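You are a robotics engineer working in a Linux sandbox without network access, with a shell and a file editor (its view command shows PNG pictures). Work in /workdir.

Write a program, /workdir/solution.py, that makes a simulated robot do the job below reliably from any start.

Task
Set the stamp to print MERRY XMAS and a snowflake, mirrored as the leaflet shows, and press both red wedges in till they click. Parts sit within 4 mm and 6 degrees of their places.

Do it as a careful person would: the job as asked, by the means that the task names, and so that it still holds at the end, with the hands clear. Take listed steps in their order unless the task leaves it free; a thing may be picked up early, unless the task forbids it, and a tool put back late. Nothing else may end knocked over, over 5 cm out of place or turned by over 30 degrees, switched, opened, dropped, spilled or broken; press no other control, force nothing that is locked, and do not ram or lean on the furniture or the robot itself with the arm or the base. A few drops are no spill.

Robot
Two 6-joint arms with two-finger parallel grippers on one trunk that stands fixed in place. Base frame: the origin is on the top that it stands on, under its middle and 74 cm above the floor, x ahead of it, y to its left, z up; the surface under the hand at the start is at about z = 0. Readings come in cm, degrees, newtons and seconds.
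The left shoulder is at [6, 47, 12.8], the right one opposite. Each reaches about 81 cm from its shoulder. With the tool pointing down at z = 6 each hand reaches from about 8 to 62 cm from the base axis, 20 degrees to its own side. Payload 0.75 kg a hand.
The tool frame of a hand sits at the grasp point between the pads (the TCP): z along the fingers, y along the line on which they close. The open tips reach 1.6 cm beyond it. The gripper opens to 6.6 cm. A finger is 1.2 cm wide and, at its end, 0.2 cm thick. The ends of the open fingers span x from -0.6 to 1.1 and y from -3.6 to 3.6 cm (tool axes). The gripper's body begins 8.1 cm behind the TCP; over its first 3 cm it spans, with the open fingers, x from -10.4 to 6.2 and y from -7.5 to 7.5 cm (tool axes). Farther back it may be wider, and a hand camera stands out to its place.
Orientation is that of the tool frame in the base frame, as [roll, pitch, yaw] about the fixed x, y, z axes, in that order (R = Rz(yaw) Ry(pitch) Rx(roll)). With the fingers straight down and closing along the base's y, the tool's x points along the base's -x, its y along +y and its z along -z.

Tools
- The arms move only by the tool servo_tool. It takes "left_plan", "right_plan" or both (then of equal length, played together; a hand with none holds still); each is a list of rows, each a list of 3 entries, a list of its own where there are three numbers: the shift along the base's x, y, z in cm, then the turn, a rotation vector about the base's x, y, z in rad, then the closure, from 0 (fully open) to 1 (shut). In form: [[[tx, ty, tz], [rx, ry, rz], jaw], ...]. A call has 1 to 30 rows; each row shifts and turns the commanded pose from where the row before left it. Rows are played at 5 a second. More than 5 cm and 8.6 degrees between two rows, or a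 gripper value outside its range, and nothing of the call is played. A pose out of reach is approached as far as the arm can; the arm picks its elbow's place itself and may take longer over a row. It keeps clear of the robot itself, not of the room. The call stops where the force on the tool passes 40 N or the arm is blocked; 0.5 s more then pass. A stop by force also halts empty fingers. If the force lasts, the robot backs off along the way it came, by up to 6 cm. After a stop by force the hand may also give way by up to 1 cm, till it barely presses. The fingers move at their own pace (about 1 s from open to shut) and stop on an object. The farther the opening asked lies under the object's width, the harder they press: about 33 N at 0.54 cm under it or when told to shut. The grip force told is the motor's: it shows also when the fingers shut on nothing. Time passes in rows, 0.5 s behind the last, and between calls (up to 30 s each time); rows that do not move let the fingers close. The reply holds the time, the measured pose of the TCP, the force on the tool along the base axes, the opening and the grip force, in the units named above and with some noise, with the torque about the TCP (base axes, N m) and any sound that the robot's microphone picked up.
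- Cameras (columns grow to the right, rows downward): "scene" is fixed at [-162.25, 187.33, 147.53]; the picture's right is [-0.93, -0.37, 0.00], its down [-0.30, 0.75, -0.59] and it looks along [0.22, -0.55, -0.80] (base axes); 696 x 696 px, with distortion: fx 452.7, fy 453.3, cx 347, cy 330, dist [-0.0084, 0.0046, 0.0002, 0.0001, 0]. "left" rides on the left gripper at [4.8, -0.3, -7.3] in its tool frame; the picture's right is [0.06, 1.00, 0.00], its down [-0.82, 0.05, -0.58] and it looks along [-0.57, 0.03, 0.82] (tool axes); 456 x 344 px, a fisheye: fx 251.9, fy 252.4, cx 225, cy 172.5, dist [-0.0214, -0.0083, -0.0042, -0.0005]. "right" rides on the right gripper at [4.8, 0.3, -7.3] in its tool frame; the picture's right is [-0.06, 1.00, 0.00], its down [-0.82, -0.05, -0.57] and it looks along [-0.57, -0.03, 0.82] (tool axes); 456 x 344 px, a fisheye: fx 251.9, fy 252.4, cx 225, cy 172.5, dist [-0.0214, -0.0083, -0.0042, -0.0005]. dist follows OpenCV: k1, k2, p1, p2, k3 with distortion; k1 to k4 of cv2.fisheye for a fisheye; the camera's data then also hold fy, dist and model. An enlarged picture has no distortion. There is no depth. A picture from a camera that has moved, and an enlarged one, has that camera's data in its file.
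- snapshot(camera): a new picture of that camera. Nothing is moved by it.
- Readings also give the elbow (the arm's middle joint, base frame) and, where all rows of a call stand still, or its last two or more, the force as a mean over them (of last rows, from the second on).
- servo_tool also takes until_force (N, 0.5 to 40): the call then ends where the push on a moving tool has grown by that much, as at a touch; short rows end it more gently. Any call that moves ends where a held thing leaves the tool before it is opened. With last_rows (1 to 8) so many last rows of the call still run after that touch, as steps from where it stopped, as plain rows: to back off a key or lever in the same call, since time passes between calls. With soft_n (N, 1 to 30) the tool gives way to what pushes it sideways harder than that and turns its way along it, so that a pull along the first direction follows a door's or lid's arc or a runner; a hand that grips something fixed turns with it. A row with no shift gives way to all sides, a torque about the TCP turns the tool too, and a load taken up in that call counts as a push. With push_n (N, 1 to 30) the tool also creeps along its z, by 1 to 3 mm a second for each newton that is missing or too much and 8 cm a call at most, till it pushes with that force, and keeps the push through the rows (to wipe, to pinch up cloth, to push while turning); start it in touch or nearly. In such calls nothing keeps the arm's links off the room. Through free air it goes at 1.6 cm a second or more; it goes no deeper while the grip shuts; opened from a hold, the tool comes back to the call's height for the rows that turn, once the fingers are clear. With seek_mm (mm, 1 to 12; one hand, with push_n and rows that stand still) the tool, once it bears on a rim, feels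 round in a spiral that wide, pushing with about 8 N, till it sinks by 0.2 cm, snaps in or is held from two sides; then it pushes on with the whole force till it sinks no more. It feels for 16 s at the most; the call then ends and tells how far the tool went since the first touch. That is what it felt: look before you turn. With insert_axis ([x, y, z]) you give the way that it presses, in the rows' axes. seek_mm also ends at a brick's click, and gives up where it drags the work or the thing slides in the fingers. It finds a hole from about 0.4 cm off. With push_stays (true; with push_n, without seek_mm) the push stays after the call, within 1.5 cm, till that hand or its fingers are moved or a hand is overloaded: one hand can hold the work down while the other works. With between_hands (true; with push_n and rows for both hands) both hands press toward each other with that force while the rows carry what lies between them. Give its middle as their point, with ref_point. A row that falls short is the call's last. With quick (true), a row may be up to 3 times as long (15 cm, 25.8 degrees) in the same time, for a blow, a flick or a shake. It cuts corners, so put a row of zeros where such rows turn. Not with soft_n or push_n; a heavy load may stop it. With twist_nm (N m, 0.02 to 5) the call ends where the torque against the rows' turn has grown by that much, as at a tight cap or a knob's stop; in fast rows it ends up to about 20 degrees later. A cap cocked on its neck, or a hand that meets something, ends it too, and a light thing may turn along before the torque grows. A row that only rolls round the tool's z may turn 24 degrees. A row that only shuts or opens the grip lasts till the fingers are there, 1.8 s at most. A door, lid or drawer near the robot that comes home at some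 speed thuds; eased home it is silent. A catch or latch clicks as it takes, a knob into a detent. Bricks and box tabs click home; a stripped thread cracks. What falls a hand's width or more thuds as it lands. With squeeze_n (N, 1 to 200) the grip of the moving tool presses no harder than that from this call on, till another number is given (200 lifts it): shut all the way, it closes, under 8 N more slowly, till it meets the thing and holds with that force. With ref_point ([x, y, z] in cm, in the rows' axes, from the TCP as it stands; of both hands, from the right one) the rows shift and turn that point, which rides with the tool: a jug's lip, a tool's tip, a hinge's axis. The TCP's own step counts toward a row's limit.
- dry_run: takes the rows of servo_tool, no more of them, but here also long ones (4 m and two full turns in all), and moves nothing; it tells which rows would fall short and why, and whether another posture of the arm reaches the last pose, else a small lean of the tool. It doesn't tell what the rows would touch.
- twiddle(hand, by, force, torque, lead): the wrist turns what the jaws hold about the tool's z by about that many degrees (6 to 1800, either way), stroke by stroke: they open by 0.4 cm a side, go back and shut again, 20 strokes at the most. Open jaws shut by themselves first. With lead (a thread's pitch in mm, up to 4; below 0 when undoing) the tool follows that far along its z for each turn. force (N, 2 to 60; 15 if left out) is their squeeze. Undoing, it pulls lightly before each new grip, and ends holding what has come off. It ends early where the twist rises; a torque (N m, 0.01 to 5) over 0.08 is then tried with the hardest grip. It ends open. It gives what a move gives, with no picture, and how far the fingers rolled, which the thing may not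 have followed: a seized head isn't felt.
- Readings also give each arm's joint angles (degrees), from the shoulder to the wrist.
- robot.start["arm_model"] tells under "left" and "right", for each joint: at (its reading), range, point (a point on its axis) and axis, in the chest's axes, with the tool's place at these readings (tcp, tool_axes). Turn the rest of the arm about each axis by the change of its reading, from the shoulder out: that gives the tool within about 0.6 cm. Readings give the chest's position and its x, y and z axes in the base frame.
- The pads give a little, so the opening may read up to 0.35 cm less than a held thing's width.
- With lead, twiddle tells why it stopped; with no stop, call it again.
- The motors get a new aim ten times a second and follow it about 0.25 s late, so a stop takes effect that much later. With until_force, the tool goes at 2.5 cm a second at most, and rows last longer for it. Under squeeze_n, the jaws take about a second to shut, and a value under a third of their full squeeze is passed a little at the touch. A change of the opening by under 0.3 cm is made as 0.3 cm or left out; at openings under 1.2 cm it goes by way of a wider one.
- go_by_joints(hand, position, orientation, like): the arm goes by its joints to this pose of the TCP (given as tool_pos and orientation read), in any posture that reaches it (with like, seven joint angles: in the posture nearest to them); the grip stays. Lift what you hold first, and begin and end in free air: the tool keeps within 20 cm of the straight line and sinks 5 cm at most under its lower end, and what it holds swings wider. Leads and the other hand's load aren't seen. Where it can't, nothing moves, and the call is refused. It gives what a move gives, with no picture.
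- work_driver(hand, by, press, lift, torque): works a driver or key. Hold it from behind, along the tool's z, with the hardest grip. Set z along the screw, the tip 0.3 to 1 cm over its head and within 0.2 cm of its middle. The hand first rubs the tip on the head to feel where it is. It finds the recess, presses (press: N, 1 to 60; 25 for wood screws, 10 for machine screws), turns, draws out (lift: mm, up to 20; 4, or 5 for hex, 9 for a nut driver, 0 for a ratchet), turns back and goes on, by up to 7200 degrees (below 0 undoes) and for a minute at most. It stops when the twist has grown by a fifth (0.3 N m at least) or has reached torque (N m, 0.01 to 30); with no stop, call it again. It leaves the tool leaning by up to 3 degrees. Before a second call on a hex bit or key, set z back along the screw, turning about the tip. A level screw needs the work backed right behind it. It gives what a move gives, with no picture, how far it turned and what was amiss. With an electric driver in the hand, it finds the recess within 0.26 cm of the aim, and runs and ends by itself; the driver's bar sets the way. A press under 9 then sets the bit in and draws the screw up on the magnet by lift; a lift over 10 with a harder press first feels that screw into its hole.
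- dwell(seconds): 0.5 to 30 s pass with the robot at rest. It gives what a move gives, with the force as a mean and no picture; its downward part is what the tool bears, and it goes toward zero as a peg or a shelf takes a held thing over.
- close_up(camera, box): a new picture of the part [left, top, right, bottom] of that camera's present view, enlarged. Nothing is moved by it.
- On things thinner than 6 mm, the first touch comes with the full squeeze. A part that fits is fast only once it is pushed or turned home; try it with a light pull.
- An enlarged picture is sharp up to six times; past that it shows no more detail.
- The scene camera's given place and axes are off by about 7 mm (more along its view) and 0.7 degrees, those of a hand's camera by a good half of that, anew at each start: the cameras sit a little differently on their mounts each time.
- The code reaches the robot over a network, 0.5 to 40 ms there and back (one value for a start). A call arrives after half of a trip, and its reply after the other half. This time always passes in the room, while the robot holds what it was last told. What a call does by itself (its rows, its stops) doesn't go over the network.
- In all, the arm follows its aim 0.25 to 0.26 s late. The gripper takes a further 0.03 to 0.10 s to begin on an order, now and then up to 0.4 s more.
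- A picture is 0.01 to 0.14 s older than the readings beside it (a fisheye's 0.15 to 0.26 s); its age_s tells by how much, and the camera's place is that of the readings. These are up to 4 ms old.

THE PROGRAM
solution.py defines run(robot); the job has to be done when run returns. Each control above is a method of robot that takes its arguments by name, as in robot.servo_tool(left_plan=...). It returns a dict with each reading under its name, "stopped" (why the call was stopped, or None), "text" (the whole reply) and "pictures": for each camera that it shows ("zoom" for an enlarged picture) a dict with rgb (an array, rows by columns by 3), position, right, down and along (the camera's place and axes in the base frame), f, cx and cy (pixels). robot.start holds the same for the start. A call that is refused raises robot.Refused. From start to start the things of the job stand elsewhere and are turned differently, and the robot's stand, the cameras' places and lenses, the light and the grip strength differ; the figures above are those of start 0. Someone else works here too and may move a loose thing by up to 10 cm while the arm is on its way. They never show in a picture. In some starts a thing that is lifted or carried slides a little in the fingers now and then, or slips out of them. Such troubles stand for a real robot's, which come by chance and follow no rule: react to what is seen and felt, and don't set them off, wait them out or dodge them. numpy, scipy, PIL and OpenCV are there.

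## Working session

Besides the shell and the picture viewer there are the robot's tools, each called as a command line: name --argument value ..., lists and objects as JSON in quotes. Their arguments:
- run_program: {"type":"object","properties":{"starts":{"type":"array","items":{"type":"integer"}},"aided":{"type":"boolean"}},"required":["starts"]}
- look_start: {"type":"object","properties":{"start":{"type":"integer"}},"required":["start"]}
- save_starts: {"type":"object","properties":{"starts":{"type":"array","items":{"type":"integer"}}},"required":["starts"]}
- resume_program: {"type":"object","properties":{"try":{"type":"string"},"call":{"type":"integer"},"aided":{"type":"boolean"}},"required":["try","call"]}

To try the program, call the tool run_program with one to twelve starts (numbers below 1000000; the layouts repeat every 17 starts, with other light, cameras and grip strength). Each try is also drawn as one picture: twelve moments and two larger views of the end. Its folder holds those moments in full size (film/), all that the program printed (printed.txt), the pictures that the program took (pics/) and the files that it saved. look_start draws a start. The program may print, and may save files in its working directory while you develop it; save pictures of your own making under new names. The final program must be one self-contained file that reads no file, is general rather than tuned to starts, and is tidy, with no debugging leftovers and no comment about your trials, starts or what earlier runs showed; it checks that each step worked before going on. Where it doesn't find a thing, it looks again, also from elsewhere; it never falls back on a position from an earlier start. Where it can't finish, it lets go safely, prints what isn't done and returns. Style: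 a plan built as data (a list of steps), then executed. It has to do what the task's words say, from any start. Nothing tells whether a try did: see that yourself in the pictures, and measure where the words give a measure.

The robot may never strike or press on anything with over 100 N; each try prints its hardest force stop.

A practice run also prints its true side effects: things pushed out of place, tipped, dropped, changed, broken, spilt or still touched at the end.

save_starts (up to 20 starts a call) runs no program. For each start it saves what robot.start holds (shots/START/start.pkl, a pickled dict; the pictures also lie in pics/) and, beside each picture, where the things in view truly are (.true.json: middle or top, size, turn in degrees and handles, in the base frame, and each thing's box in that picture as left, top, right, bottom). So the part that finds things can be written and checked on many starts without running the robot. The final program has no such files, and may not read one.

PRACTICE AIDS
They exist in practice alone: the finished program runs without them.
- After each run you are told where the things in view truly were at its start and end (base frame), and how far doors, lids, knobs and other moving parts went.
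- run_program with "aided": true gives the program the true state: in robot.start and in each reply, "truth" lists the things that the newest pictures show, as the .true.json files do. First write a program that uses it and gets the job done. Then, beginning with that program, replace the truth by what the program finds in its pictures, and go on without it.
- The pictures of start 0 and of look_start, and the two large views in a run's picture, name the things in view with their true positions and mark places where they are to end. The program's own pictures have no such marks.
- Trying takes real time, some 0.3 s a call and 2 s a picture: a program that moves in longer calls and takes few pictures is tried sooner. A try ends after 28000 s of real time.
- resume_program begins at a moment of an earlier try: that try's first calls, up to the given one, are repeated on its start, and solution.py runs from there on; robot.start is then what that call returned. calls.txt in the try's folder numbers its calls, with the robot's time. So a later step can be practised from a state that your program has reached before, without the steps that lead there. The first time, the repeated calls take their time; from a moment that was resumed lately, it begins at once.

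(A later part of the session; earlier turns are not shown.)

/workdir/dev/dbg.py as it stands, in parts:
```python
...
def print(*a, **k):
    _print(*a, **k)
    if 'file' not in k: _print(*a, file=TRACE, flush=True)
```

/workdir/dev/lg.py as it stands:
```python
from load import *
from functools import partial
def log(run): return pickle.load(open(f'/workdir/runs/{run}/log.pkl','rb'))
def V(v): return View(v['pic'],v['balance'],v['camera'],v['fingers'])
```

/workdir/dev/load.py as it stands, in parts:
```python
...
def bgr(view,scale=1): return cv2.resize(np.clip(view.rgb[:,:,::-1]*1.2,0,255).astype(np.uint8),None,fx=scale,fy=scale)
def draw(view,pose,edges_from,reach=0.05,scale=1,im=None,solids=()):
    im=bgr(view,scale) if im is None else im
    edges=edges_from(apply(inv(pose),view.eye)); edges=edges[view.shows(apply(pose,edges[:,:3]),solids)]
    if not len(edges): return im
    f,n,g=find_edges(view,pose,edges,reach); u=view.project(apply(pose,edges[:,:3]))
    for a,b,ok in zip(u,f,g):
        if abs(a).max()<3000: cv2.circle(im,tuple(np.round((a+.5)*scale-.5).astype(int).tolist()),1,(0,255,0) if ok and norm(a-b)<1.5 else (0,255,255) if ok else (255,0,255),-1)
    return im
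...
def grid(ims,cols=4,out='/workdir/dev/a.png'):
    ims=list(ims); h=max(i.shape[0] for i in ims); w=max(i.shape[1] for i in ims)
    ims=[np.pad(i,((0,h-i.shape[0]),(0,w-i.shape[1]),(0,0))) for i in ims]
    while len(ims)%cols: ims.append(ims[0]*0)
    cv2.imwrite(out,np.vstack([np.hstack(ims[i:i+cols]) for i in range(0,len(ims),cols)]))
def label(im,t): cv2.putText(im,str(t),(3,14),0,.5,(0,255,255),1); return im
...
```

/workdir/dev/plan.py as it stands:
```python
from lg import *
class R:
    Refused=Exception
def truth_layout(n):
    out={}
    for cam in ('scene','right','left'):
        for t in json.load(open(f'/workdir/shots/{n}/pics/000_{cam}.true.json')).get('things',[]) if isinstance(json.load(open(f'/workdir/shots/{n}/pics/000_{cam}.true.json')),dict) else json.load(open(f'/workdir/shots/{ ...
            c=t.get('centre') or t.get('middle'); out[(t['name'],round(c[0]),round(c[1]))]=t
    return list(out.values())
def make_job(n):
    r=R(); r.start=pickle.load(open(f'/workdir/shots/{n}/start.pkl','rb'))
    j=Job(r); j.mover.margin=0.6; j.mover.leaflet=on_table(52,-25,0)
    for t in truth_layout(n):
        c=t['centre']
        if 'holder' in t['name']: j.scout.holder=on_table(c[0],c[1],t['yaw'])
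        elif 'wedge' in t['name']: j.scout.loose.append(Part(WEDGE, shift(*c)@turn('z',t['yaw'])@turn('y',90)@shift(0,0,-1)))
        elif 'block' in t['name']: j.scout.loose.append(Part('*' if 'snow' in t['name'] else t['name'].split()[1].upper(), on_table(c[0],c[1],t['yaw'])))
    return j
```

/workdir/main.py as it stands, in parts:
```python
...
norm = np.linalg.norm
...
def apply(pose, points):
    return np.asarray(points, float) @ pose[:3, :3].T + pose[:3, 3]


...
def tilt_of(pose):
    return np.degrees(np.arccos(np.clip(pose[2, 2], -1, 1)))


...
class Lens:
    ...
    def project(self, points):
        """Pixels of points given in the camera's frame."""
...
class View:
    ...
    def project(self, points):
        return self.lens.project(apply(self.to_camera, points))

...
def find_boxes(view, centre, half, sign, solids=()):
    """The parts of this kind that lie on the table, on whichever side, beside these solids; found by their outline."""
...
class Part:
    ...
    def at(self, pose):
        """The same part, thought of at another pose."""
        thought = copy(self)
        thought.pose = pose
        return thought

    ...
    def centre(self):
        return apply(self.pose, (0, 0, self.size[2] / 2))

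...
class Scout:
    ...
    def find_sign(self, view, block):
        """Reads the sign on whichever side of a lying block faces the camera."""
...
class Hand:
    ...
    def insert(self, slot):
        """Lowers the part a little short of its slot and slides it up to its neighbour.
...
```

run_program --starts '[60,61,62,64]' --aided true

```text
start 60: the program ran to its end; ended at 1998 s after 1693 calls; force stops 0; side effects: none; picture: runs/025_start60/film.png
truly, at the start (base frame, cm): type holder middle [34.0, -23.7, 0.8], turned 179.0 degrees; letter m block middle [42.9, -56.6, 1.3], turned -122.0 degrees; letter e block middle [42.9, -48.2, 1.3], turned 37.0 degrees; letter r block middle [20.1, -35.3, 1.3], turned -111.0 degrees; letter r block middle [35.7, -46.9, 1.3], turned -117.0 degrees; letter y block middle [45.5, -28.2, 1.3], turned 163.0 degrees; letter x block middle [27.7, -7.5, 1.3], turned -156.0 degrees; letter m block middle [30.2, -40.3, 1.3], turned 99.0 degrees; letter a block middle [43.7, -23.2, 1.3], turned -92.0 degrees; letter s block middle [24.1, -30.3, 1.3], turned -95.0 degrees; snowflake block middle [23.7, -21.5, 1.3], turned -97.0 degrees; red wedge middle [18.5, -47.6, 0.7], turned -152.0 degrees; red wedge middle [24.5, -37.5, 0.7], turned 11.0 degrees; gold joy topper middle [25.5, 4.0, 2.5], turned -90.0 degrees; gold jewel middle [33.0, 8.0, 2.5], turned -90.0 degrees; burgundy trimmings board middle [34.0, 4.0, 1.1], turned -90.0 degrees
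truly, at the end (base frame, cm): type holder middle [34.1, -23.6, 0.8], turned 179.0 degrees; letter m block middle [30.1, -25.7, 1.9], turned 179.0 degrees; letter e block middle [31.6, -25.7, 1.9], turned 179.0 degrees; letter r block middle [33.8, -25.8, 1.4], turned -83.0 degrees; letter r block middle [32.6, -52.9, 0.8], turned -3.0 degrees; letter y block middle [45.5, -28.2, 1.3], turned 163.0 degrees; letter x block middle [27.7, -7.5, 1.3], turned -156.0 degrees; letter m block middle [25.9, -22.4, 1.0], turned 7.0 degrees; letter a block middle [43.7, -23.2, 1.3], turned -92.0 degrees; letter s block middle [24.1, -30.3, 1.3], turned -95.0 degrees; snowflake block middle [23.5, -21.5, 1.3], turned -98.0 degrees; red wedge middle [18.5, -47.6, 0.7], turned -152.0 degrees; red wedge middle [24.5, -37.5, 0.7], turned 11.0 degrees; rainbow trimmings board middle [34.0, 41.0, 1.1], turned -90.0 degrees; thick rainbow tag middle [40.5, 44.3, 2.3], turned -90.0 degrees; stamp leaflet middle [61.4, -28.0, 13.3], turned -90.0 degrees
DROP M holder call 90
While setting M in row 1: a part has slipped out.
   at call 92
DROP R holder call 249
While setting R in row 1: a part has slipped out.
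   at call 251
While setting R in row 1: a part does not go into the groove.
   at call 515
While setting R in row 1: a part does not go into the groove.
   at call 816
While setting R in row 1: a part does not go into the groove.
   at call 1128
While setting R in row 1: a part does not go into the groove.
   at call 1445
While setting R in row 1: the arm was stopped.
   at call 1457
While setting R in row 1: a part is not where it was.
   at call 1691
Not done: setting R in row 1; setting R in row 1; setting Y in row 1; setting X in row 2; setting M in row 2; setting A in row 2; setting S in row 2; setting * in row 2; setting the wedge in row 1; pressing the wedge in row 1 till it clicks; setting the wedge in row 2; pressing the wedge in row 2 till it clicks; checking the stamp.
time 1998.2 calls 1693 pics 424 cpu 65

start 61: the program ran to its end; ended at 937 s after 779 calls; force stops 0; side effects: none; picture: runs/025_start61/film.png
truly, at the start (base frame, cm): type holder middle [30.8, -24.3, 0.8], turned -85.0 degrees; letter m block middle [38.7, -13.6, 1.3], turned 164.0 degrees; letter e block middle [43.0, -13.3, 1.3], turned -95.0 degrees; letter r block middle [31.1, -34.1, 1.3], turned 4.0 degrees; letter y block middle [17.8, -15.7, 1.3], turned -107.0 degrees; letter x block middle [21.3, -23.5, 1.3], turned -166.0 degrees; letter m block middle [37.8, -38.9, 1.3], turned 81.0 degrees; letter a block middle [20.9, -30.2, 1.3], turned -68.0 degrees; letter s block middle [32.2, -9.2, 1.3], turned -122.0 degrees; snowflake block middle [16.2, -35.8, 1.3], turned 5.0 degrees; red wedge middle [42.4, -31.4, 0.7], turned -110.0 degrees; red wedge middle [28.2, -13.7, 0.7], turned 144.0 degrees; thick rainbow tag middle [40.5, 49.3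, 2.3], turned -90.0 degrees; rainbow trimmings board middle [34.0, 46.0, 1.1], turned -90.0 degrees; sample card middle [43.5, 27.5, 0.5], turned -90.0 degrees; joy tag leaflet middle [62.6, 27.5, 13.3], turned -90.0 degrees
truly, at the end (base frame, cm): type holder middle [30.8, -24.3, 0.8], turned -85.0 degrees; letter m block middle [33.3, -28.1, 1.9], turned -85.0 degrees; letter e block middle [33.2, -26.5, 1.9], turned -85.0 degrees; letter r block middle [33.1, -24.9, 1.9], turned -86.0 degrees; letter r block middle [33.0, -23.3, 1.9], turned -86.0 degrees; letter y block middle [39.7, -19.0, 0.8], turned 174.0 degrees; letter x block middle [21.3, -23.5, 1.3], turned -166.0 degrees; letter m block middle [28.5, -27.6, 2.1], turned 5.0 degrees; letter a block middle [20.9, -30.2, 1.3], turned -68.0 degrees; letter s block middle [32.2, -9.2, 1.3], turned -122.0 degrees; snowflake block middle [16.2, -35.8, 1.3], turned 5.0 degrees; red wedge middle [42.4, -31.4, 0.7], turned -110.0 degrees; red wedge middle [28.2, -13.7, 0.7], turned 144.0 degrees; thick rainbow tag middle [40.5, 49.3, 2.3], turned -90.0 degrees; rainbow trimmings board middle [34.0, 46.0, 1.1], turned -90.0 degrees; sample card middle [43.5, 27.5, 0.5], turned -90.0 degrees
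DROP M holder call 82
While setting M in row 1: a part has slipped out.
   at call 84
DROP Y holder call 321
While setting Y in row 1: a part has slipped out.
   at call 323
While setting Y in row 1: the fingers missed a part.
   at call 414
While setting Y in row 1: a part is not where it was.
   at call 499
While setting Y in row 1: a part is not where it was.
   at call 568
While setting Y in row 1: a part is not where it was.
   at call 633
While setting Y in row 1: a part is not where it was.
   at call 708
While setting Y in row 1: a part is not where it was.
   at call 775
Not done: setting Y in row 1; setting X in row 2; setting M in row 2; setting A in row 2; setting S in row 2; setting * in row 2; setting the wedge in row 1; pressing the wedge in row 1 till it clicks; setting the wedge in row 2; pressing the wedge in row 2 till it clicks; checking the stamp.
time 936.7 calls 779 pics 244 cpu 60

start 62: the program crashed; ended at 318 s after 275 calls; force stops 0; side effects: none; picture: runs/025_start62/film.png
truly, at the start (base frame, cm): type holder middle [30.6, -16.5, 0.8], turned 84.0 degrees; letter m block middle [33.0, -2.1, 1.3], turned 133.0 degrees; letter e block middle [41.1, -15.0, 1.3], turned -127.0 degrees; letter r block middle [24.3, -31.7, 1.3], turned 140.0 degrees; letter r block middle [34.4, -30.7, 1.3], turned -43.0 degrees; letter y block middle [16.7, -18.1, 1.3], turned -172.0 degrees; letter x block middle [16.6, -7.2, 1.3], turned -19.0 degrees; letter m block middle [39.7, -34.2, 1.3], turned 136.0 degrees; letter a block middle [38.4, -1.6, 1.3], turned 64.0 degrees; letter s block middle [28.3, -2.7, 1.3], turned 69.0 degrees; snowflake block middle [23.9, -26.6, 1.3], turned 133.0 degrees; red wedge middle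 [28.1, -45.7, 0.7], turned 114.0 degrees; red wedge middle [42.4, -20.6, 0.7], turned 35.0 degrees; thick rainbow tag middle [40.5, 49.3, 2.3], turned -90.0 degrees; rainbow trimmings board middle [34.0, 46.0, 1.1], turned -90.0 degrees; sample card middle [43.5, 27.5, 0.5], turned -90.0 degrees
truly, at the end (base frame, cm): type holder middle [30.6, -16.5, 0.8], turned 84.0 degrees; letter m block middle [33.0, -2.1, 1.3], turned 133.0 degrees; letter e block middle [28.7, -13.8, 1.9], turned 84.0 degrees; letter r block middle [27.9, -18.7, 2.1], turned 85.0 degrees; letter r block middle [28.5, -15.4, 1.9], turned 84.0 degrees; letter y block middle [16.7, -18.1, 1.3], turned -172.0 degrees; letter m block middle [28.8, -12.3, 1.9], turned 84.0 degrees; letter a block middle [38.4, -1.6, 1.3], turned 64.0 degrees; letter s block middle [28.3, -2.7, 1.3], turned 69.0 degrees; snowflake block middle [23.9, -26.6, 1.3], turned 133.0 degrees; red wedge middle [42.4, -20.6, 0.7], turned 35.0 degrees; thick rainbow tag middle [40.5, 49.3, 2.3], turned -90.0 degrees; rainbow trimmings board middle [34.0, 46.0, 1.1], turned -90.0 degrees; thick burgundy tag middle [40.5, 5.7, 2.3], turned -90.0 degrees; gold joy topper middle [25.5, 9.0, 2.5], turned -90.0 degrees; sample card middle [43.5, 27.5, 0.5], turned -90.0 degrees
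DROP R holder call 165
While setting R in row 1: a part has slipped out.
   at call 167
time 318.2 calls 275 pics 88 cpu 17
Traceback (most recent call last):
  File "solution.py", line 1790, in run
    try: dev_run(Proxy(robot))
         ~~~~~~~^^^^^^^^^^^^^^
  File "solution.py", line 1824, in dev_run
    job_run(robot)
    ~~~~~~~^^^^^^^
  File "solution.py", line 1740, in run
    while left and attempt(job, left[0]):
                   ~~~~~~~^^^^^^^^^^^^^^
  File "solution.py", line 1730, in attempt
    step.action(job, *step.arguments)
    ~~~~~~~~~~~^^^^^^^^^^^^^^^^^^^^^^
  File "solution.py", line 1661, in set_part
    self.fetch(sign, slot)
    ~~~~~~~~~~^^^^^^^^^^^^
  File "solution.py", line 1617, in fetch
    return self.pluck(self.scout.find_stray())
                      ~~~~~~~~~~~~~~~~~~~~~^^
  File "solution.py", line 1117, in find_stray
    rgb = view.sample(view.project(points[:, None]))[:, 0]
          ~~~~~~~~~~~^^^^^^^^^^^^^^^^^^^^^^^^^^^^^^^
  File "solution.py", line 155, in sample
    return cv2.remap(self.rgb, maps, None, cv2.INTER_LINEAR).reshape(pixels.shape[:-1] + (3,))
           ~~~~~~~~~^^^^^^^^^^^^^^^^^^^^^^^^^^^^^^^^^^^^^^^^
cv2.error: OpenCV(4.12.0) /io/opencv/modules/imgproc/src/imgwarp.cpp:1713: error: (-215:Assertion failed) dst.cols < SHRT_MAX && dst.rows < SHRT_MAX && src.cols < SHRT_MAX && src.rows < SHRT_MAX in function 'remap'

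start 64: the program crashed; ended at 220 s after 186 calls; force stops 0; side effects: none; picture: runs/025_start64/film.png
truly, at the start (base frame, cm): type holder middle [32.5, -33.6, 0.8], turned 60.0 degrees; letter m block middle [21.0, -20.1, 1.3], turned 111.0 degrees; letter e block middle [43.9, -10.2, 1.3], turned 146.0 degrees; letter r block middle [26.9, -11.5, 1.3], turned 96.0 degrees; letter r block middle [31.8, -45.2, 1.3], turned -164.0 degrees; letter y block middle [34.6, -11.0, 1.3], turned 30.0 degrees; letter x block middle [28.7, -19.0, 1.3], turned -59.0 degrees; letter m block middle [46.6, -21.4, 1.3], turned -85.0 degrees; letter a block middle [37.8, -15.2, 1.3], turned -69.0 degrees; letter s block middle [8.3, -6.4, 1.3], turned 158.0 degrees; snowflake block middle [38.9, -9.2, 1.3], turned -52.0 degrees; red wedge middle [43.8, -15.9, 0.7], turned -179.0 degrees; red wedge middle [21.0, -38.0, 0.7], turned -82.0 degrees; thick rainbow tag middle [40.5, 49.3, 2.3], turned -90.0 degrees; rainbow trimmings board middle [34.0, 46.0, 1.1], turned -90.0 degrees; sample card middle [43.5, 27.5, 0.5], turned -90.0 degrees
truly, at the end (base frame, cm): type holder middle [32.5, -33.6, 0.8], turned 60.0 degrees; letter m block middle [32.5, -29.1, 1.9], turned 59.0 degrees; letter e block middle [31.3, -31.0, 2.1], turned 55.0 degrees; letter r block middle [26.9, -11.5, 1.3], turned 96.0 degrees; letter r block middle [31.8, -45.2, 1.3], turned -164.0 degrees; letter y block middle [34.6, -11.0, 1.3], turned 30.0 degrees; letter x block middle [28.7, -19.0, 1.3], turned -59.0 degrees; letter m block middle [46.6, -21.4, 1.3], turned -85.0 degrees; letter a block middle [37.8, -15.2, 1.3], turned -69.0 degrees; snowflake block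 middle [38.9, -9.2, 1.3], turned -52.0 degrees; red wedge middle [43.8, -15.9, 0.7], turned -179.0 degrees; red wedge middle [21.0, -38.0, 0.7], turned -82.0 degrees; thick rainbow tag middle [40.5, 49.3, 2.3], turned -90.0 degrees; rainbow trimmings board middle [34.0, 46.0, 1.1], turned -90.0 degrees; stamp leaflet middle [61.4, -23.0, 13.3], turned -90.0 degrees; sample card middle [43.5, 27.5, 0.5], turned -90.0 degrees
DROP E groove call 117
While setting E in row 1: a part has slipped out.
   at call 119
time 220.2 calls 186 pics 59 cpu 15
Traceback (most recent call last):
  File "solution.py", line 1790, in run
    try: dev_run(Proxy(robot))
         ~~~~~~~^^^^^^^^^^^^^^
  File "solution.py", line 1824, in dev_run
    job_run(robot)
    ~~~~~~~^^^^^^^
  File "solution.py", line 1740, in run
    while left and attempt(job, left[0]):
                   ~~~~~~~^^^^^^^^^^^^^^
  File "solution.py", line 1730, in attempt
    step.action(job, *step.arguments)
    ~~~~~~~~~~~^^^^^^^^^^^^^^^^^^^^^^
  File "solution.py", line 1661, in set_part
    self.fetch(sign, slot)
    ~~~~~~~~~~^^^^^^^^^^^^
  File "solution.py", line 1617, in fetch
    return self.pluck(self.scout.find_stray())
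                      ~~~~~~~~~~~~~~~~~~~~~^^
  File "solution.py", line 1117, in find_stray
    rgb = view.sample(view.project(points[:, None]))[:, 0]
          ~~~~~~~~~~~^^^^^^^^^^^^^^^^^^^^^^^^^^^^^^^
  File "solution.py", line 155, in sample
    return cv2.remap(self.rgb, maps, None, cv2.INTER_LINEAR).reshape(pixels.shape[:-1] + (3,))
           ~~~~~~~~~^^^^^^^^^^^^^^^^^^^^^^^^^^^^^^^^^^^^^^^^
cv2.error: OpenCV(4.12.0) /io/opencv/modules/imgproc/src/imgwarp.cpp:1713: error: (-215:Assertion failed) dst.cols < SHRT_MAX && dst.rows < SHRT_MAX && src.cols < SHRT_MAX && src.rows < SHRT_MAX in function 'remap'
```

```bash
cd /workdir; sed -n '/DROP Y/,$p' runs/025_start61/trace.txt | cut -c1-150 | head -60; echo ======; sed -n '/DROP R/,$p' runs/025_start60/trace.txt | grep -v "firm\| h \| at \[\|held\|caught\|touch" | cut -c1-150 | tail -40; cat > dev/pics.py <<'E'
"""pics.py RUN:n,n ... : the pictures at these calls"""
import sys; sys.path.insert(0,'/workdir/dev')
from lg import *
ims=[]
for a in sys.argv[1:]:
    r,ns=a.split(':'); L=log(r)
    for n in ns.split(','):
        v=min(L['views'],key=lambda v:abs(v['n']-int(n))); im=v['pic']['rgb'][...,::-1]
        ims.append(label(cv2.resize(im,(340,int(340*im.shape[0]/im.shape[1]))),f"{r[-2:]}:{v['n']}"))
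grid(ims,cols=min(4,len(ims)))
E
python3 dev/pics.py 025_start61:82,321 025_start60:90,249 025_start62:165 025_start64:117
```

```text
DROP Y holder call 321
While setting Y in row 1: a part has slipped out.
   at call 323
382 survey *ANSXww
399 Y None [ 40.02 -19.36   0.99] 90
399   move to [ 39.79 -36.2    0.99] 90
405   loc 0.82 59 [0.05 0.21 0.06]
409   loc 0.83 60 [ 0.01 -0.01 -0.06]
413   loc 0.99 71 [ 0.01 -0.01 -0.07]
414   grip 2.41 33.5 [ 0.05 -0.06 -0.01]
While setting Y in row 1: the fingers missed a part.
   at call 414
478 survey *ANSXww
493 Y None [ 40.06 -19.04   1.09] 0
493   move to [ 39.   -37.    -0.04] 0
497   loc 0.6 43 [-0.06  0.01  0.18]
499   loc 0.51 37 [ 0.08 -0.    0.1 ]
While setting Y in row 1: a part is not where it was.
   at call 499
562 survey *ANSXww
While setting Y in row 1: a part is not where it was.
   at call 568
626 survey *ANSXww
While setting Y in row 1: a part is not where it was.
   at call 633
693 survey *ANSXww
While setting Y in row 1: a part is not where it was.
   at call 708
769 survey *ANSXww
While setting Y in row 1: a part is not where it was.
   at call 775
Not done: setting Y in row 1; setting X in row 2; setting M in row 2; setting A in row 2; setting S in row 2; setting * in row 2; setting the wedge in
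time 936.7 calls 779 pics 244 cpu 60
======
1207 R R [ 32.79 -51.92   1.25] 0
1211   loc 0.97 122 [ 0.02 -0.02  0.12]
1214   loc 1.0 124 [-0.01 -0.03  0.04]
1218   loc 0.99 123 [ 0.01  0.03 -0.03]
1219   grip 1.88 32.1 [ 0.02  0.01 -0.11]
1294   slid? 0.75 83
1356   slid? 0.75 79
1386   slid? 0.74 77
1445   slid? 0.76 77
While setting R in row 1: a part does not go into the groove.
   at call 1445
While setting R in row 1: the arm was stopped.
   at call 1457
1521 survey *ANNSXYww
1530   side M 0.86 99 [ 0.15 -0.99  0.02]
1530 R M [ 25.15 -21.5    0.99] 89
1546 R None [ 32.25 -52.73   1.12] 0
1546   move to [ 32.55 -50.99   0.74] 80
1550   loc 0.67 48 [-0.17  0.33 -0.02]
1552   loc 0.67 48 [-0.   -0.02 -0.06]
1558   loc 0.67 48 [ 0.05 -0.01 -0.25]
1559   grip 1.88 32.2 [-0.17 -0.18 -0.33]
1561   slid? 0.88 42
1591 R None [ 32.34 -50.66   1.09] 0
1591   move to [ 32.54 -50.99   0.74] 80
1596   loc 0.62 45 [-0.22  0.43 -0.19]
1599   loc 0.61 44 [-0.02 -0.03 -0.19]
1605   loc 0.64 46 [ 0.31 -0.6  -0.19]
1606   grip 1.88 32.0 [ 0.33 -0.47 -0.26]
1608   slid? 0.79 49
1646 R None [ 32.96 -52.36   1.45] 0
1646   move to [ 32.54 -50.99   0.74] 80
1650   loc 1.0 72 [ 0.04 -0.03 -0.02]
1655   loc 1.0 72 [ 0.01 -0.05  0.  ]
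1660   loc 1.0 72 [0.02 0.   0.01]
1661   grip 1.88 31.7 [0.07 0.07 0.04]
While setting R in row 1: a part is not where it was.
   at call 1691
Not done: setting R in row 1; setting R in row 1; setting Y in row 1; setting X in row 2; setting M in row 2; setting A in row 2; setting S in row 2; 
time 1998.2 calls 1693 pics 424 cpu 65
```

View /workdir/dev/a.png

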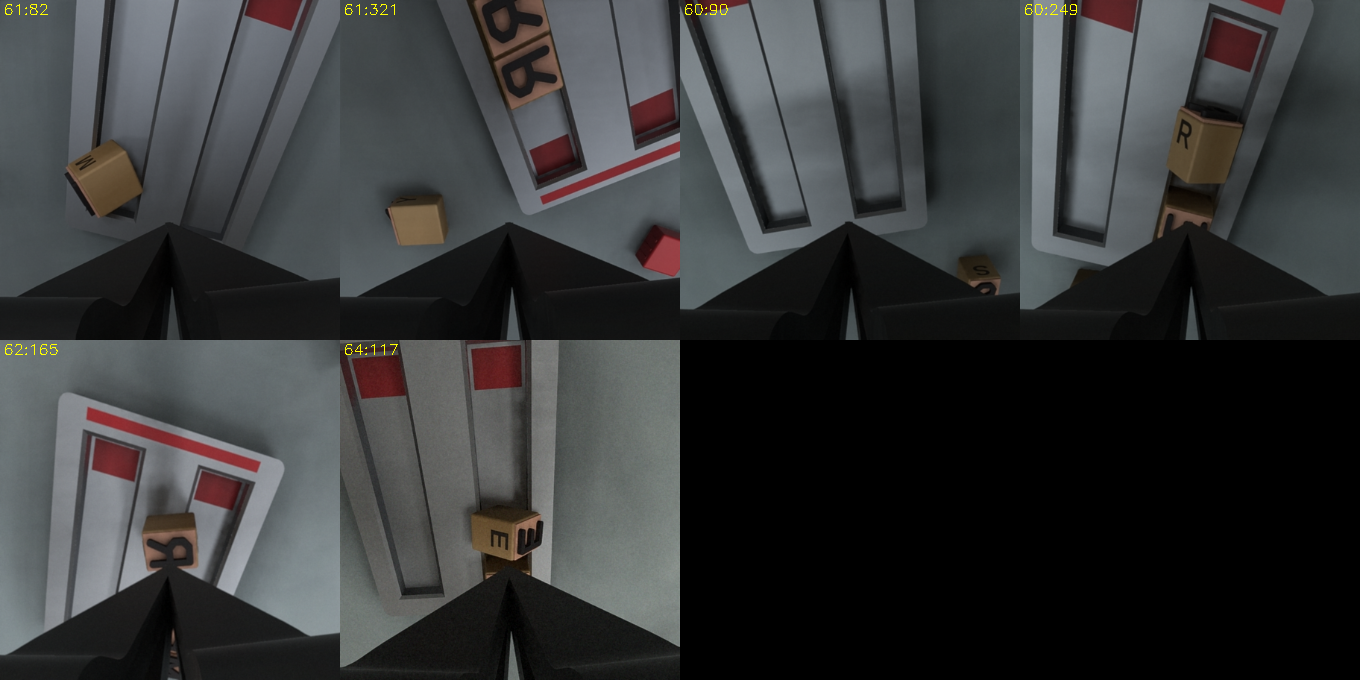

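```bash
cd /workdir; cat > /tmp/a.py <<'E'
import sys; sys.path.insert(0,'/workdir/dev')
from plan import *
import load
ims=[]
_f=load.fit_pose; FITS=[]
def fp(*a,**k):
    r=_f(*a,**k); FITS.append(r); return r
load.fit_pose=fp
for run,lo,hi in (('025_start61',383,499),('025_start61',563,568),('025_start60',1522,1546)):
  L=log(run)
  for v in L['views']:
    if lo<=v['n']<=hi and 'examine' in v['who']:
        w=V(v); t=[t for t in v['truth'] if 'block' in t['name'] and t['centre'][2]<1.1]
        near=[p for p in v['state']['loose'] if p[0] is None]
        c=min((apply(p[1],(0,0,1.1)) for p in near),key=lambda c:norm(w.project(c[None])[0]-w.lens.size/2))
        FITS.clear(); f=find_boxes(w,c,1.5,None)
        print(run[-2:],v['n'],[(round(r.support,2),int(r.found)) for r in FITS],[p.centre for p in f],[(x['name'][7],x['centre'],x['yaw'],x.get('size')) for x in t][:2])
        im=bgr(w,1)
        if f: im=draw(w,f[0].pose,f[0].edges)
        ims.append(label(cv2.resize(im,(270,270)),v['n']))
grid(ims,cols=5)
E
python3 /tmp/a.py
```

```text
61 386 [(np.float64(0.75), 36)] [array([ 40.05, -19.24,   0.88])] [('y', [39.8, -19.2, 0.8], 173.0, [1.6, 2.0, 2.5])]
61 389 [(np.float64(0.51), 37), (np.float64(0.22), 16), (np.float64(0.35), 25)] [array([ 40.14, -19.28,   1.08])] [('y', [39.8, -19.2, 0.8], 173.0, [1.6, 2.0, 2.5])]
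61 393 [(np.float64(0.26), 19), (np.float64(0.83), 60), (np.float64(0.82), 59)] [array([ 40.07, -19.09,   1.02])] [('y', [39.8, -19.2, 0.8], 173.0, [1.6, 2.0, 2.5])]
61 396 [(np.float64(0.62), 45), (np.float64(1.0), 72), (np.float64(0.35), 25)] [array([ 40.01, -19.2 ,   0.87])] [('y', [39.8, -19.2, 0.8], 173.0, [1.6, 2.0, 2.5])]
61 399 [(np.float64(0.51), 37), (np.float64(0.82), 59), (np.float64(0.67), 48)] [array([ 40.02, -19.36,   0.99])] [('y', [39.8, -19.2, 0.8], 173.0, [1.6, 2.0, 2.5])]
61 481 [(np.float64(0.75), 36)] [array([ 40.  , -19.06,   0.89])] [('y', [39.7, -19.0, 0.8], 174.0, [1.6, 2.0, 2.5])]
61 484 [(np.float64(0.51), 37), (np.float64(0.83), 60), (np.float64(0.69), 50)] [array([ 39.99, -18.93,   1.03])] [('y', [39.7, -19.0, 0.8], 174.0, [1.6, 2.0, 2.5])]
61 487 [(np.float64(0.64), 46), (np.float64(1.0), 72), (np.float64(0.35), 25)] [array([ 39.92, -19.03,   0.87])] [('y', [39.7, -19.0, 0.8], 174.0, [1.6, 2.0, 2.5])]
61 490 [(np.float64(0.51), 37), (np.float64(0.83), 60), (np.float64(0.68), 49)] [array([ 39.93, -19.22,   1.  ])] [('y', [39.7, -19.0, 0.8], 174.0, [1.6, 2.0, 2.5])]
61 493 [(np.float64(0.56), 40), (np.float64(0.22), 16), (np.float64(0.32), 23)] [array([ 40.04, -19.1 ,   1.07])] [('y', [39.7, -19.0, 0.8], 174.0, [1.6, 2.0, 2.5])]
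61 565 [(np.float64(0.75), 36)] [array([ 39.98, -19.09,   0.86])] [('y', [39.7, -19.0, 0.8], 174.0, [1.6, 2.0, 2.5])]
61 568 [(np.float64(0.51), 37), (np.float64(0.22), 16), (np.float64(0.35), 25)] [array([ 40.1 , -19.11,   1.09])] [('y', [39.7, -19.0, 0.8], 174.0, [1.6, 2.0, 2.5])]
60 1524 [(np.float64(0.75), 36), (np.float64(0.21), 10), (np.float64(0.75), 36)] [array([ 25.15, -21.55,   0.89])] [('r', [32.1, -53.8, 0.8], -157.0, [1.6, 2.0, 2.5]), ('m', [25.9, -22.4, 1.0], 7.0, [1.6, 2.0, 2.5])]
60 1527 [] [] [('r', [32.1, -53.8, 0.8], -157.0, [1.6, 2.0, 2.5]), ('m', [25.9, -22.4, 1.0], 7.0, [1.6, 2.0, 2.5])]
60 1530 [(np.float64(0.64), 46), (np.float64(0.35), 25), (np.float64(0.82), 59)] [array([ 25.12, -21.31,   0.9 ])] [('r', [32.1, -53.8, 0.8], -157.0, [1.6, 2.0, 2.5]), ('m', [25.9, -22.4, 1.0], 7.0, [1.6, 2.0, 2.5])]
60 1534 [(np.float64(0.75), 36)] [array([ 32.21, -52.73,   0.96])] [('r', [32.1, -53.8, 0.8], -157.0, [1.6, 2.0, 2.5]), ('m', [25.9, -22.4, 1.0], 7.0, [1.6, 2.0, 2.5])]
60 1537 [(np.float64(0.53), 38), (np.float64(0.83), 60), (np.float64(0.56), 40)] [array([ 32.36, -52.62,   1.12])] [('r', [32.1, -53.8, 0.8], -157.0, [1.6, 2.0, 2.5]), ('m', [25.9, -22.4, 1.0], 7.0, [1.6, 2.0, 2.5])]
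60 1540 [(np.float64(0.53), 38), (np.float64(1.0), 72), (np.float64(0.31), 22)] [array([ 32.19, -52.67,   0.97])] [('r', [32.1, -53.8, 0.8], -157.0, [1.6, 2.0, 2.5]), ('m', [25.9, -22.4, 1.0], 7.0, [1.6, 2.0, 2.5])]
60 1543 [(np.float64(0.53), 38), (np.float64(0.83), 60), (np.float64(0.56), 40)] [array([ 32.07, -52.77,   1.09])] [('r', [32.1, -53.8, 0.8], -157.0, [1.6, 2.0, 2.5]), ('m', [25.9, -22.4, 1.0], 7.0, [1.6, 2.0, 2.5])]
60 1546 [(np.float64(0.53), 38), (np.float64(0.44), 32), (np.float64(0.26), 19)] [array([ 32.25, -52.73,   1.12])] [('r', [32.1, -53.8, 0.8], -157.0, [1.6, 2.0, 2.5]), ('m', [25.9, -22.4, 1.0], 7.0, [1.6, 2.0, 2.5])]
```

View /workdir/dev/a.png

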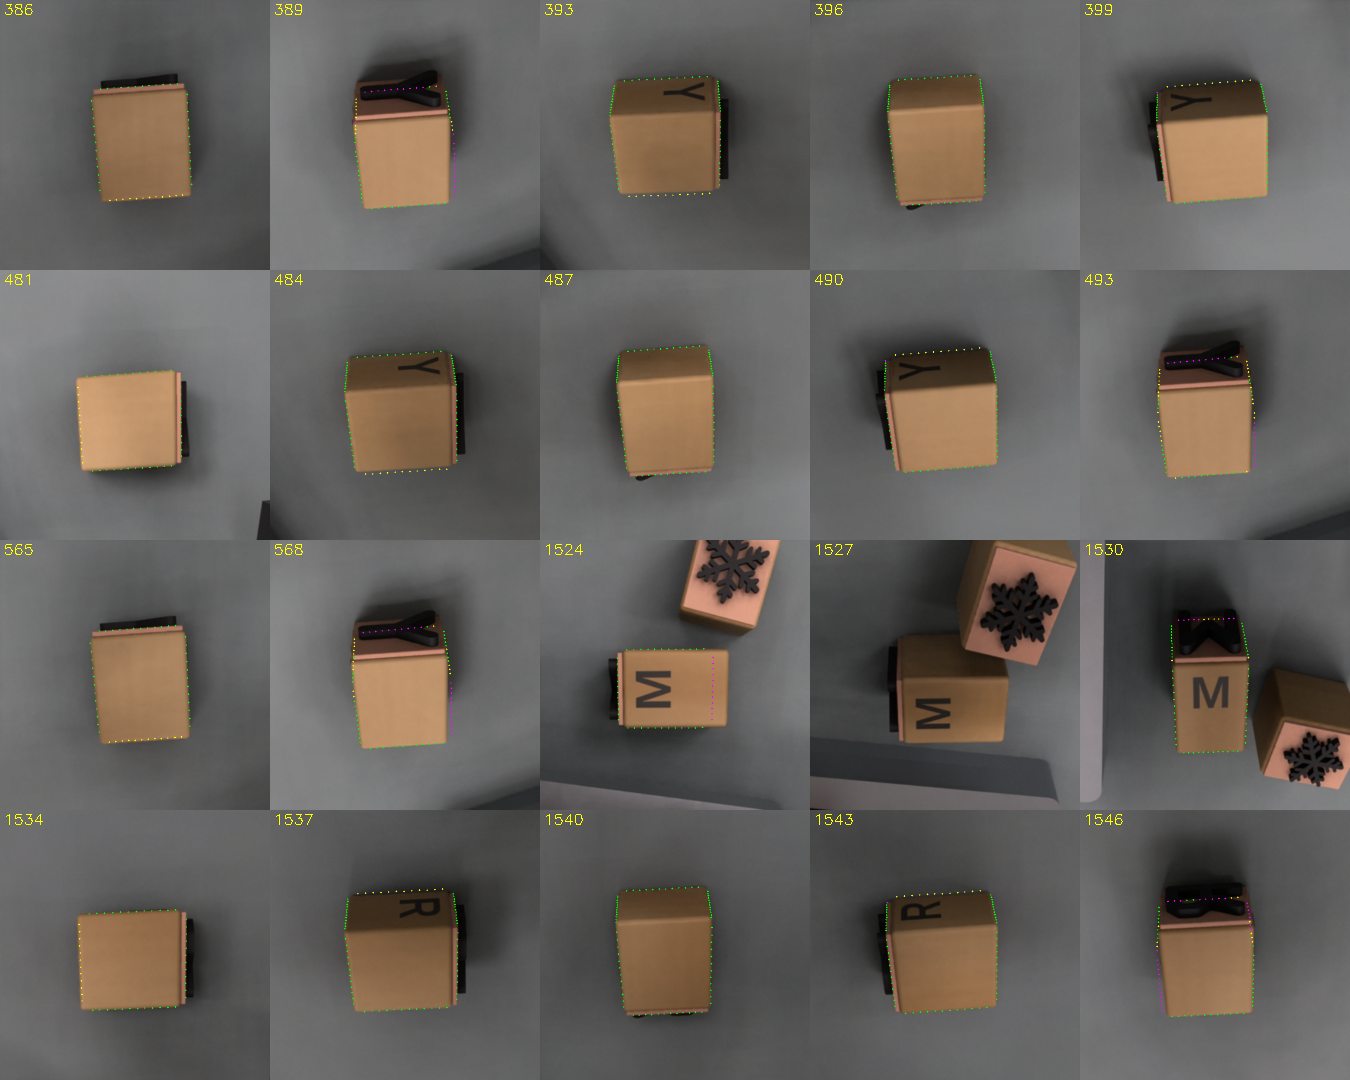

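```bash
cd /workdir; cat > /tmp/a.py <<'E'
import sys; sys.path.insert(0,'/workdir/dev')
from plan import *
import load
_f=load.fit_pose; FITS=[]
def fp(*a,**k):
    r=_f(*a,**k); FITS.append(r); return r
load.fit_pose=fp
VS=[]
for run,lo,hi in (('025_start61',383,499),('025_start61',563,568),('025_start60',1522,1546)):
  for v in log(run)['views']:
    if lo<=v['n']<=hi and 'examine' in v['who']:
        w=V(v); near=[p for p in v['state']['loose'] if p[0] is None]
        VS.append((v['n'],w,min((apply(p[1],(0,0,1.1)) for p in near),key=lambda c:norm(w.project(c[None])[0]-w.lens.size/2))))
for size in ((1.58,1.98,2.25),(1.58,1.98,2.3),(1.6,2.0,2.32),(1.6,2.0,2.36)):
    load.BODY_SIZE=size; out=[]
    for n,w,c in VS:
        FITS.clear(); f=find_boxes(w,c,1.5,None)
        out.append(f"{n}:"+'/'.join(str(int(r.support*100)) for r in FITS)+(f" z{f[0].centre[2]:.2f}" if f else ''))
    print(size,'  '.join(out))
load.BODY_SIZE=(1.6,2.0,2.32)
j=make_job(10)
for n,w,c in VS:
    if n in (386,481,565,1524,1534): part=find_boxes(w,c,1.5,None)[0]; print(n,part.centre,tilt_of(part.pose).round())
    else:
        p=part.at(part.pose); print(' view',n); j.scout.find_sign(w,p)
E
python3 /tmp/a.py
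```

```text
(1.58, 1.98, 2.25) 386:75 z0.88  389:51/22/34 z1.08  393:26/83/81 z1.02  396:62/100/34 z0.87  399:51/81/66 z0.99  481:75 z0.89  484:51/83/69 z1.03  487:63/100/34 z0.87  490:51/83/68 z1.00  493:55/22/31 z1.07  565:75 z0.86  568:51/22/34 z1.09  1524:75/20/75 z0.89  1527:  1530:63/34/81 z0.90  1534:75 z0.96  1537:52/83/55 z1.12  1540:52/100/30 z0.97  1543:52/83/55 z1.09  1546:52/44/26 z1.12
(1.58, 1.98, 2.3) 386:100 z0.82  389:51/47/34 z1.04  393:22/100/54 z0.74  396:54/83/36 z0.85  399:51/100/55 z0.77  481:100 z0.85  484:51/100/54 z0.75  487:50/87/33 z0.85  490:51/100/58 z0.77  493:48/48/31  565:100/75 z0.80  568:51/48/34 z1.05  1524:75/66/100 z0.97  1527:  1530:65/23/63 z1.08  1534:100 z0.91  1537:52/100/51 z0.90  1540:50/100/30 z0.90  1543:52/100/47 z0.87  1546:52/48/26 z1.08
(1.6, 2.0, 2.32) 386:100/75 z0.70  389:50/12/33  393:25/100/52 z0.63  396:41/83/33 z0.74  399:26/100/55 z0.65  481:100/75 z0.73  484:29/100/55 z0.63  487:45/83/31 z0.74  490:16/100/56 z0.66  493:51/12/34 z1.05  565:100/50 z0.69  568:50/47/33  1524:50/66/100 z0.85  1527:  1530:75/31/65 z1.05  1534:100/75 z0.79  1537:22/100/47 z0.78  1540:51/83/31 z0.82  1543:52/100/54 z0.76  1546:54/48/26 z0.97
(1.6, 2.0, 2.36) 386:75/50 z0.74  389:50/48/33  393:36/100/48 z0.49  396:44/83/31 z0.74  399:26/100/51 z0.51  481:75/50 z0.76  484:23/100/52 z0.48  487:45/83/31 z0.74  490:43/100/51 z0.51  493:51/50/31 z1.02  565:75/29 z0.73  568:51/47/33 z1.02  1524:50/66/100 z0.71  1527:  1530:72/65 z1.04  1534:75/50 z0.81  1537:20/100/45 z0.63  1540:43/83/30 z0.83  1543:36/100/44 z0.61  1546:54/48/26 z0.95
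386 [ 40.04 -19.23   0.7 ] 90.0
 view 389
  side A 0.73 68 [ 0.96 -0.28 -0.01]
 view 393
 view 396
 view 399
481 [ 39.99 -19.06   0.73] 90.0
 view 484
 view 487
 view 490
 view 493
565 [ 39.96 -19.09   0.69] 90.0
 view 568
  side A 0.7 65 [ 0.96 -0.29 -0.  ]
1524 [ 25.13 -21.4    0.85] 90.0
 view 1527
 view 1530
1534 [ 32.2  -52.72   0.79] 90.0
 view 1537
 view 1540
 view 1543
 view 1546
```

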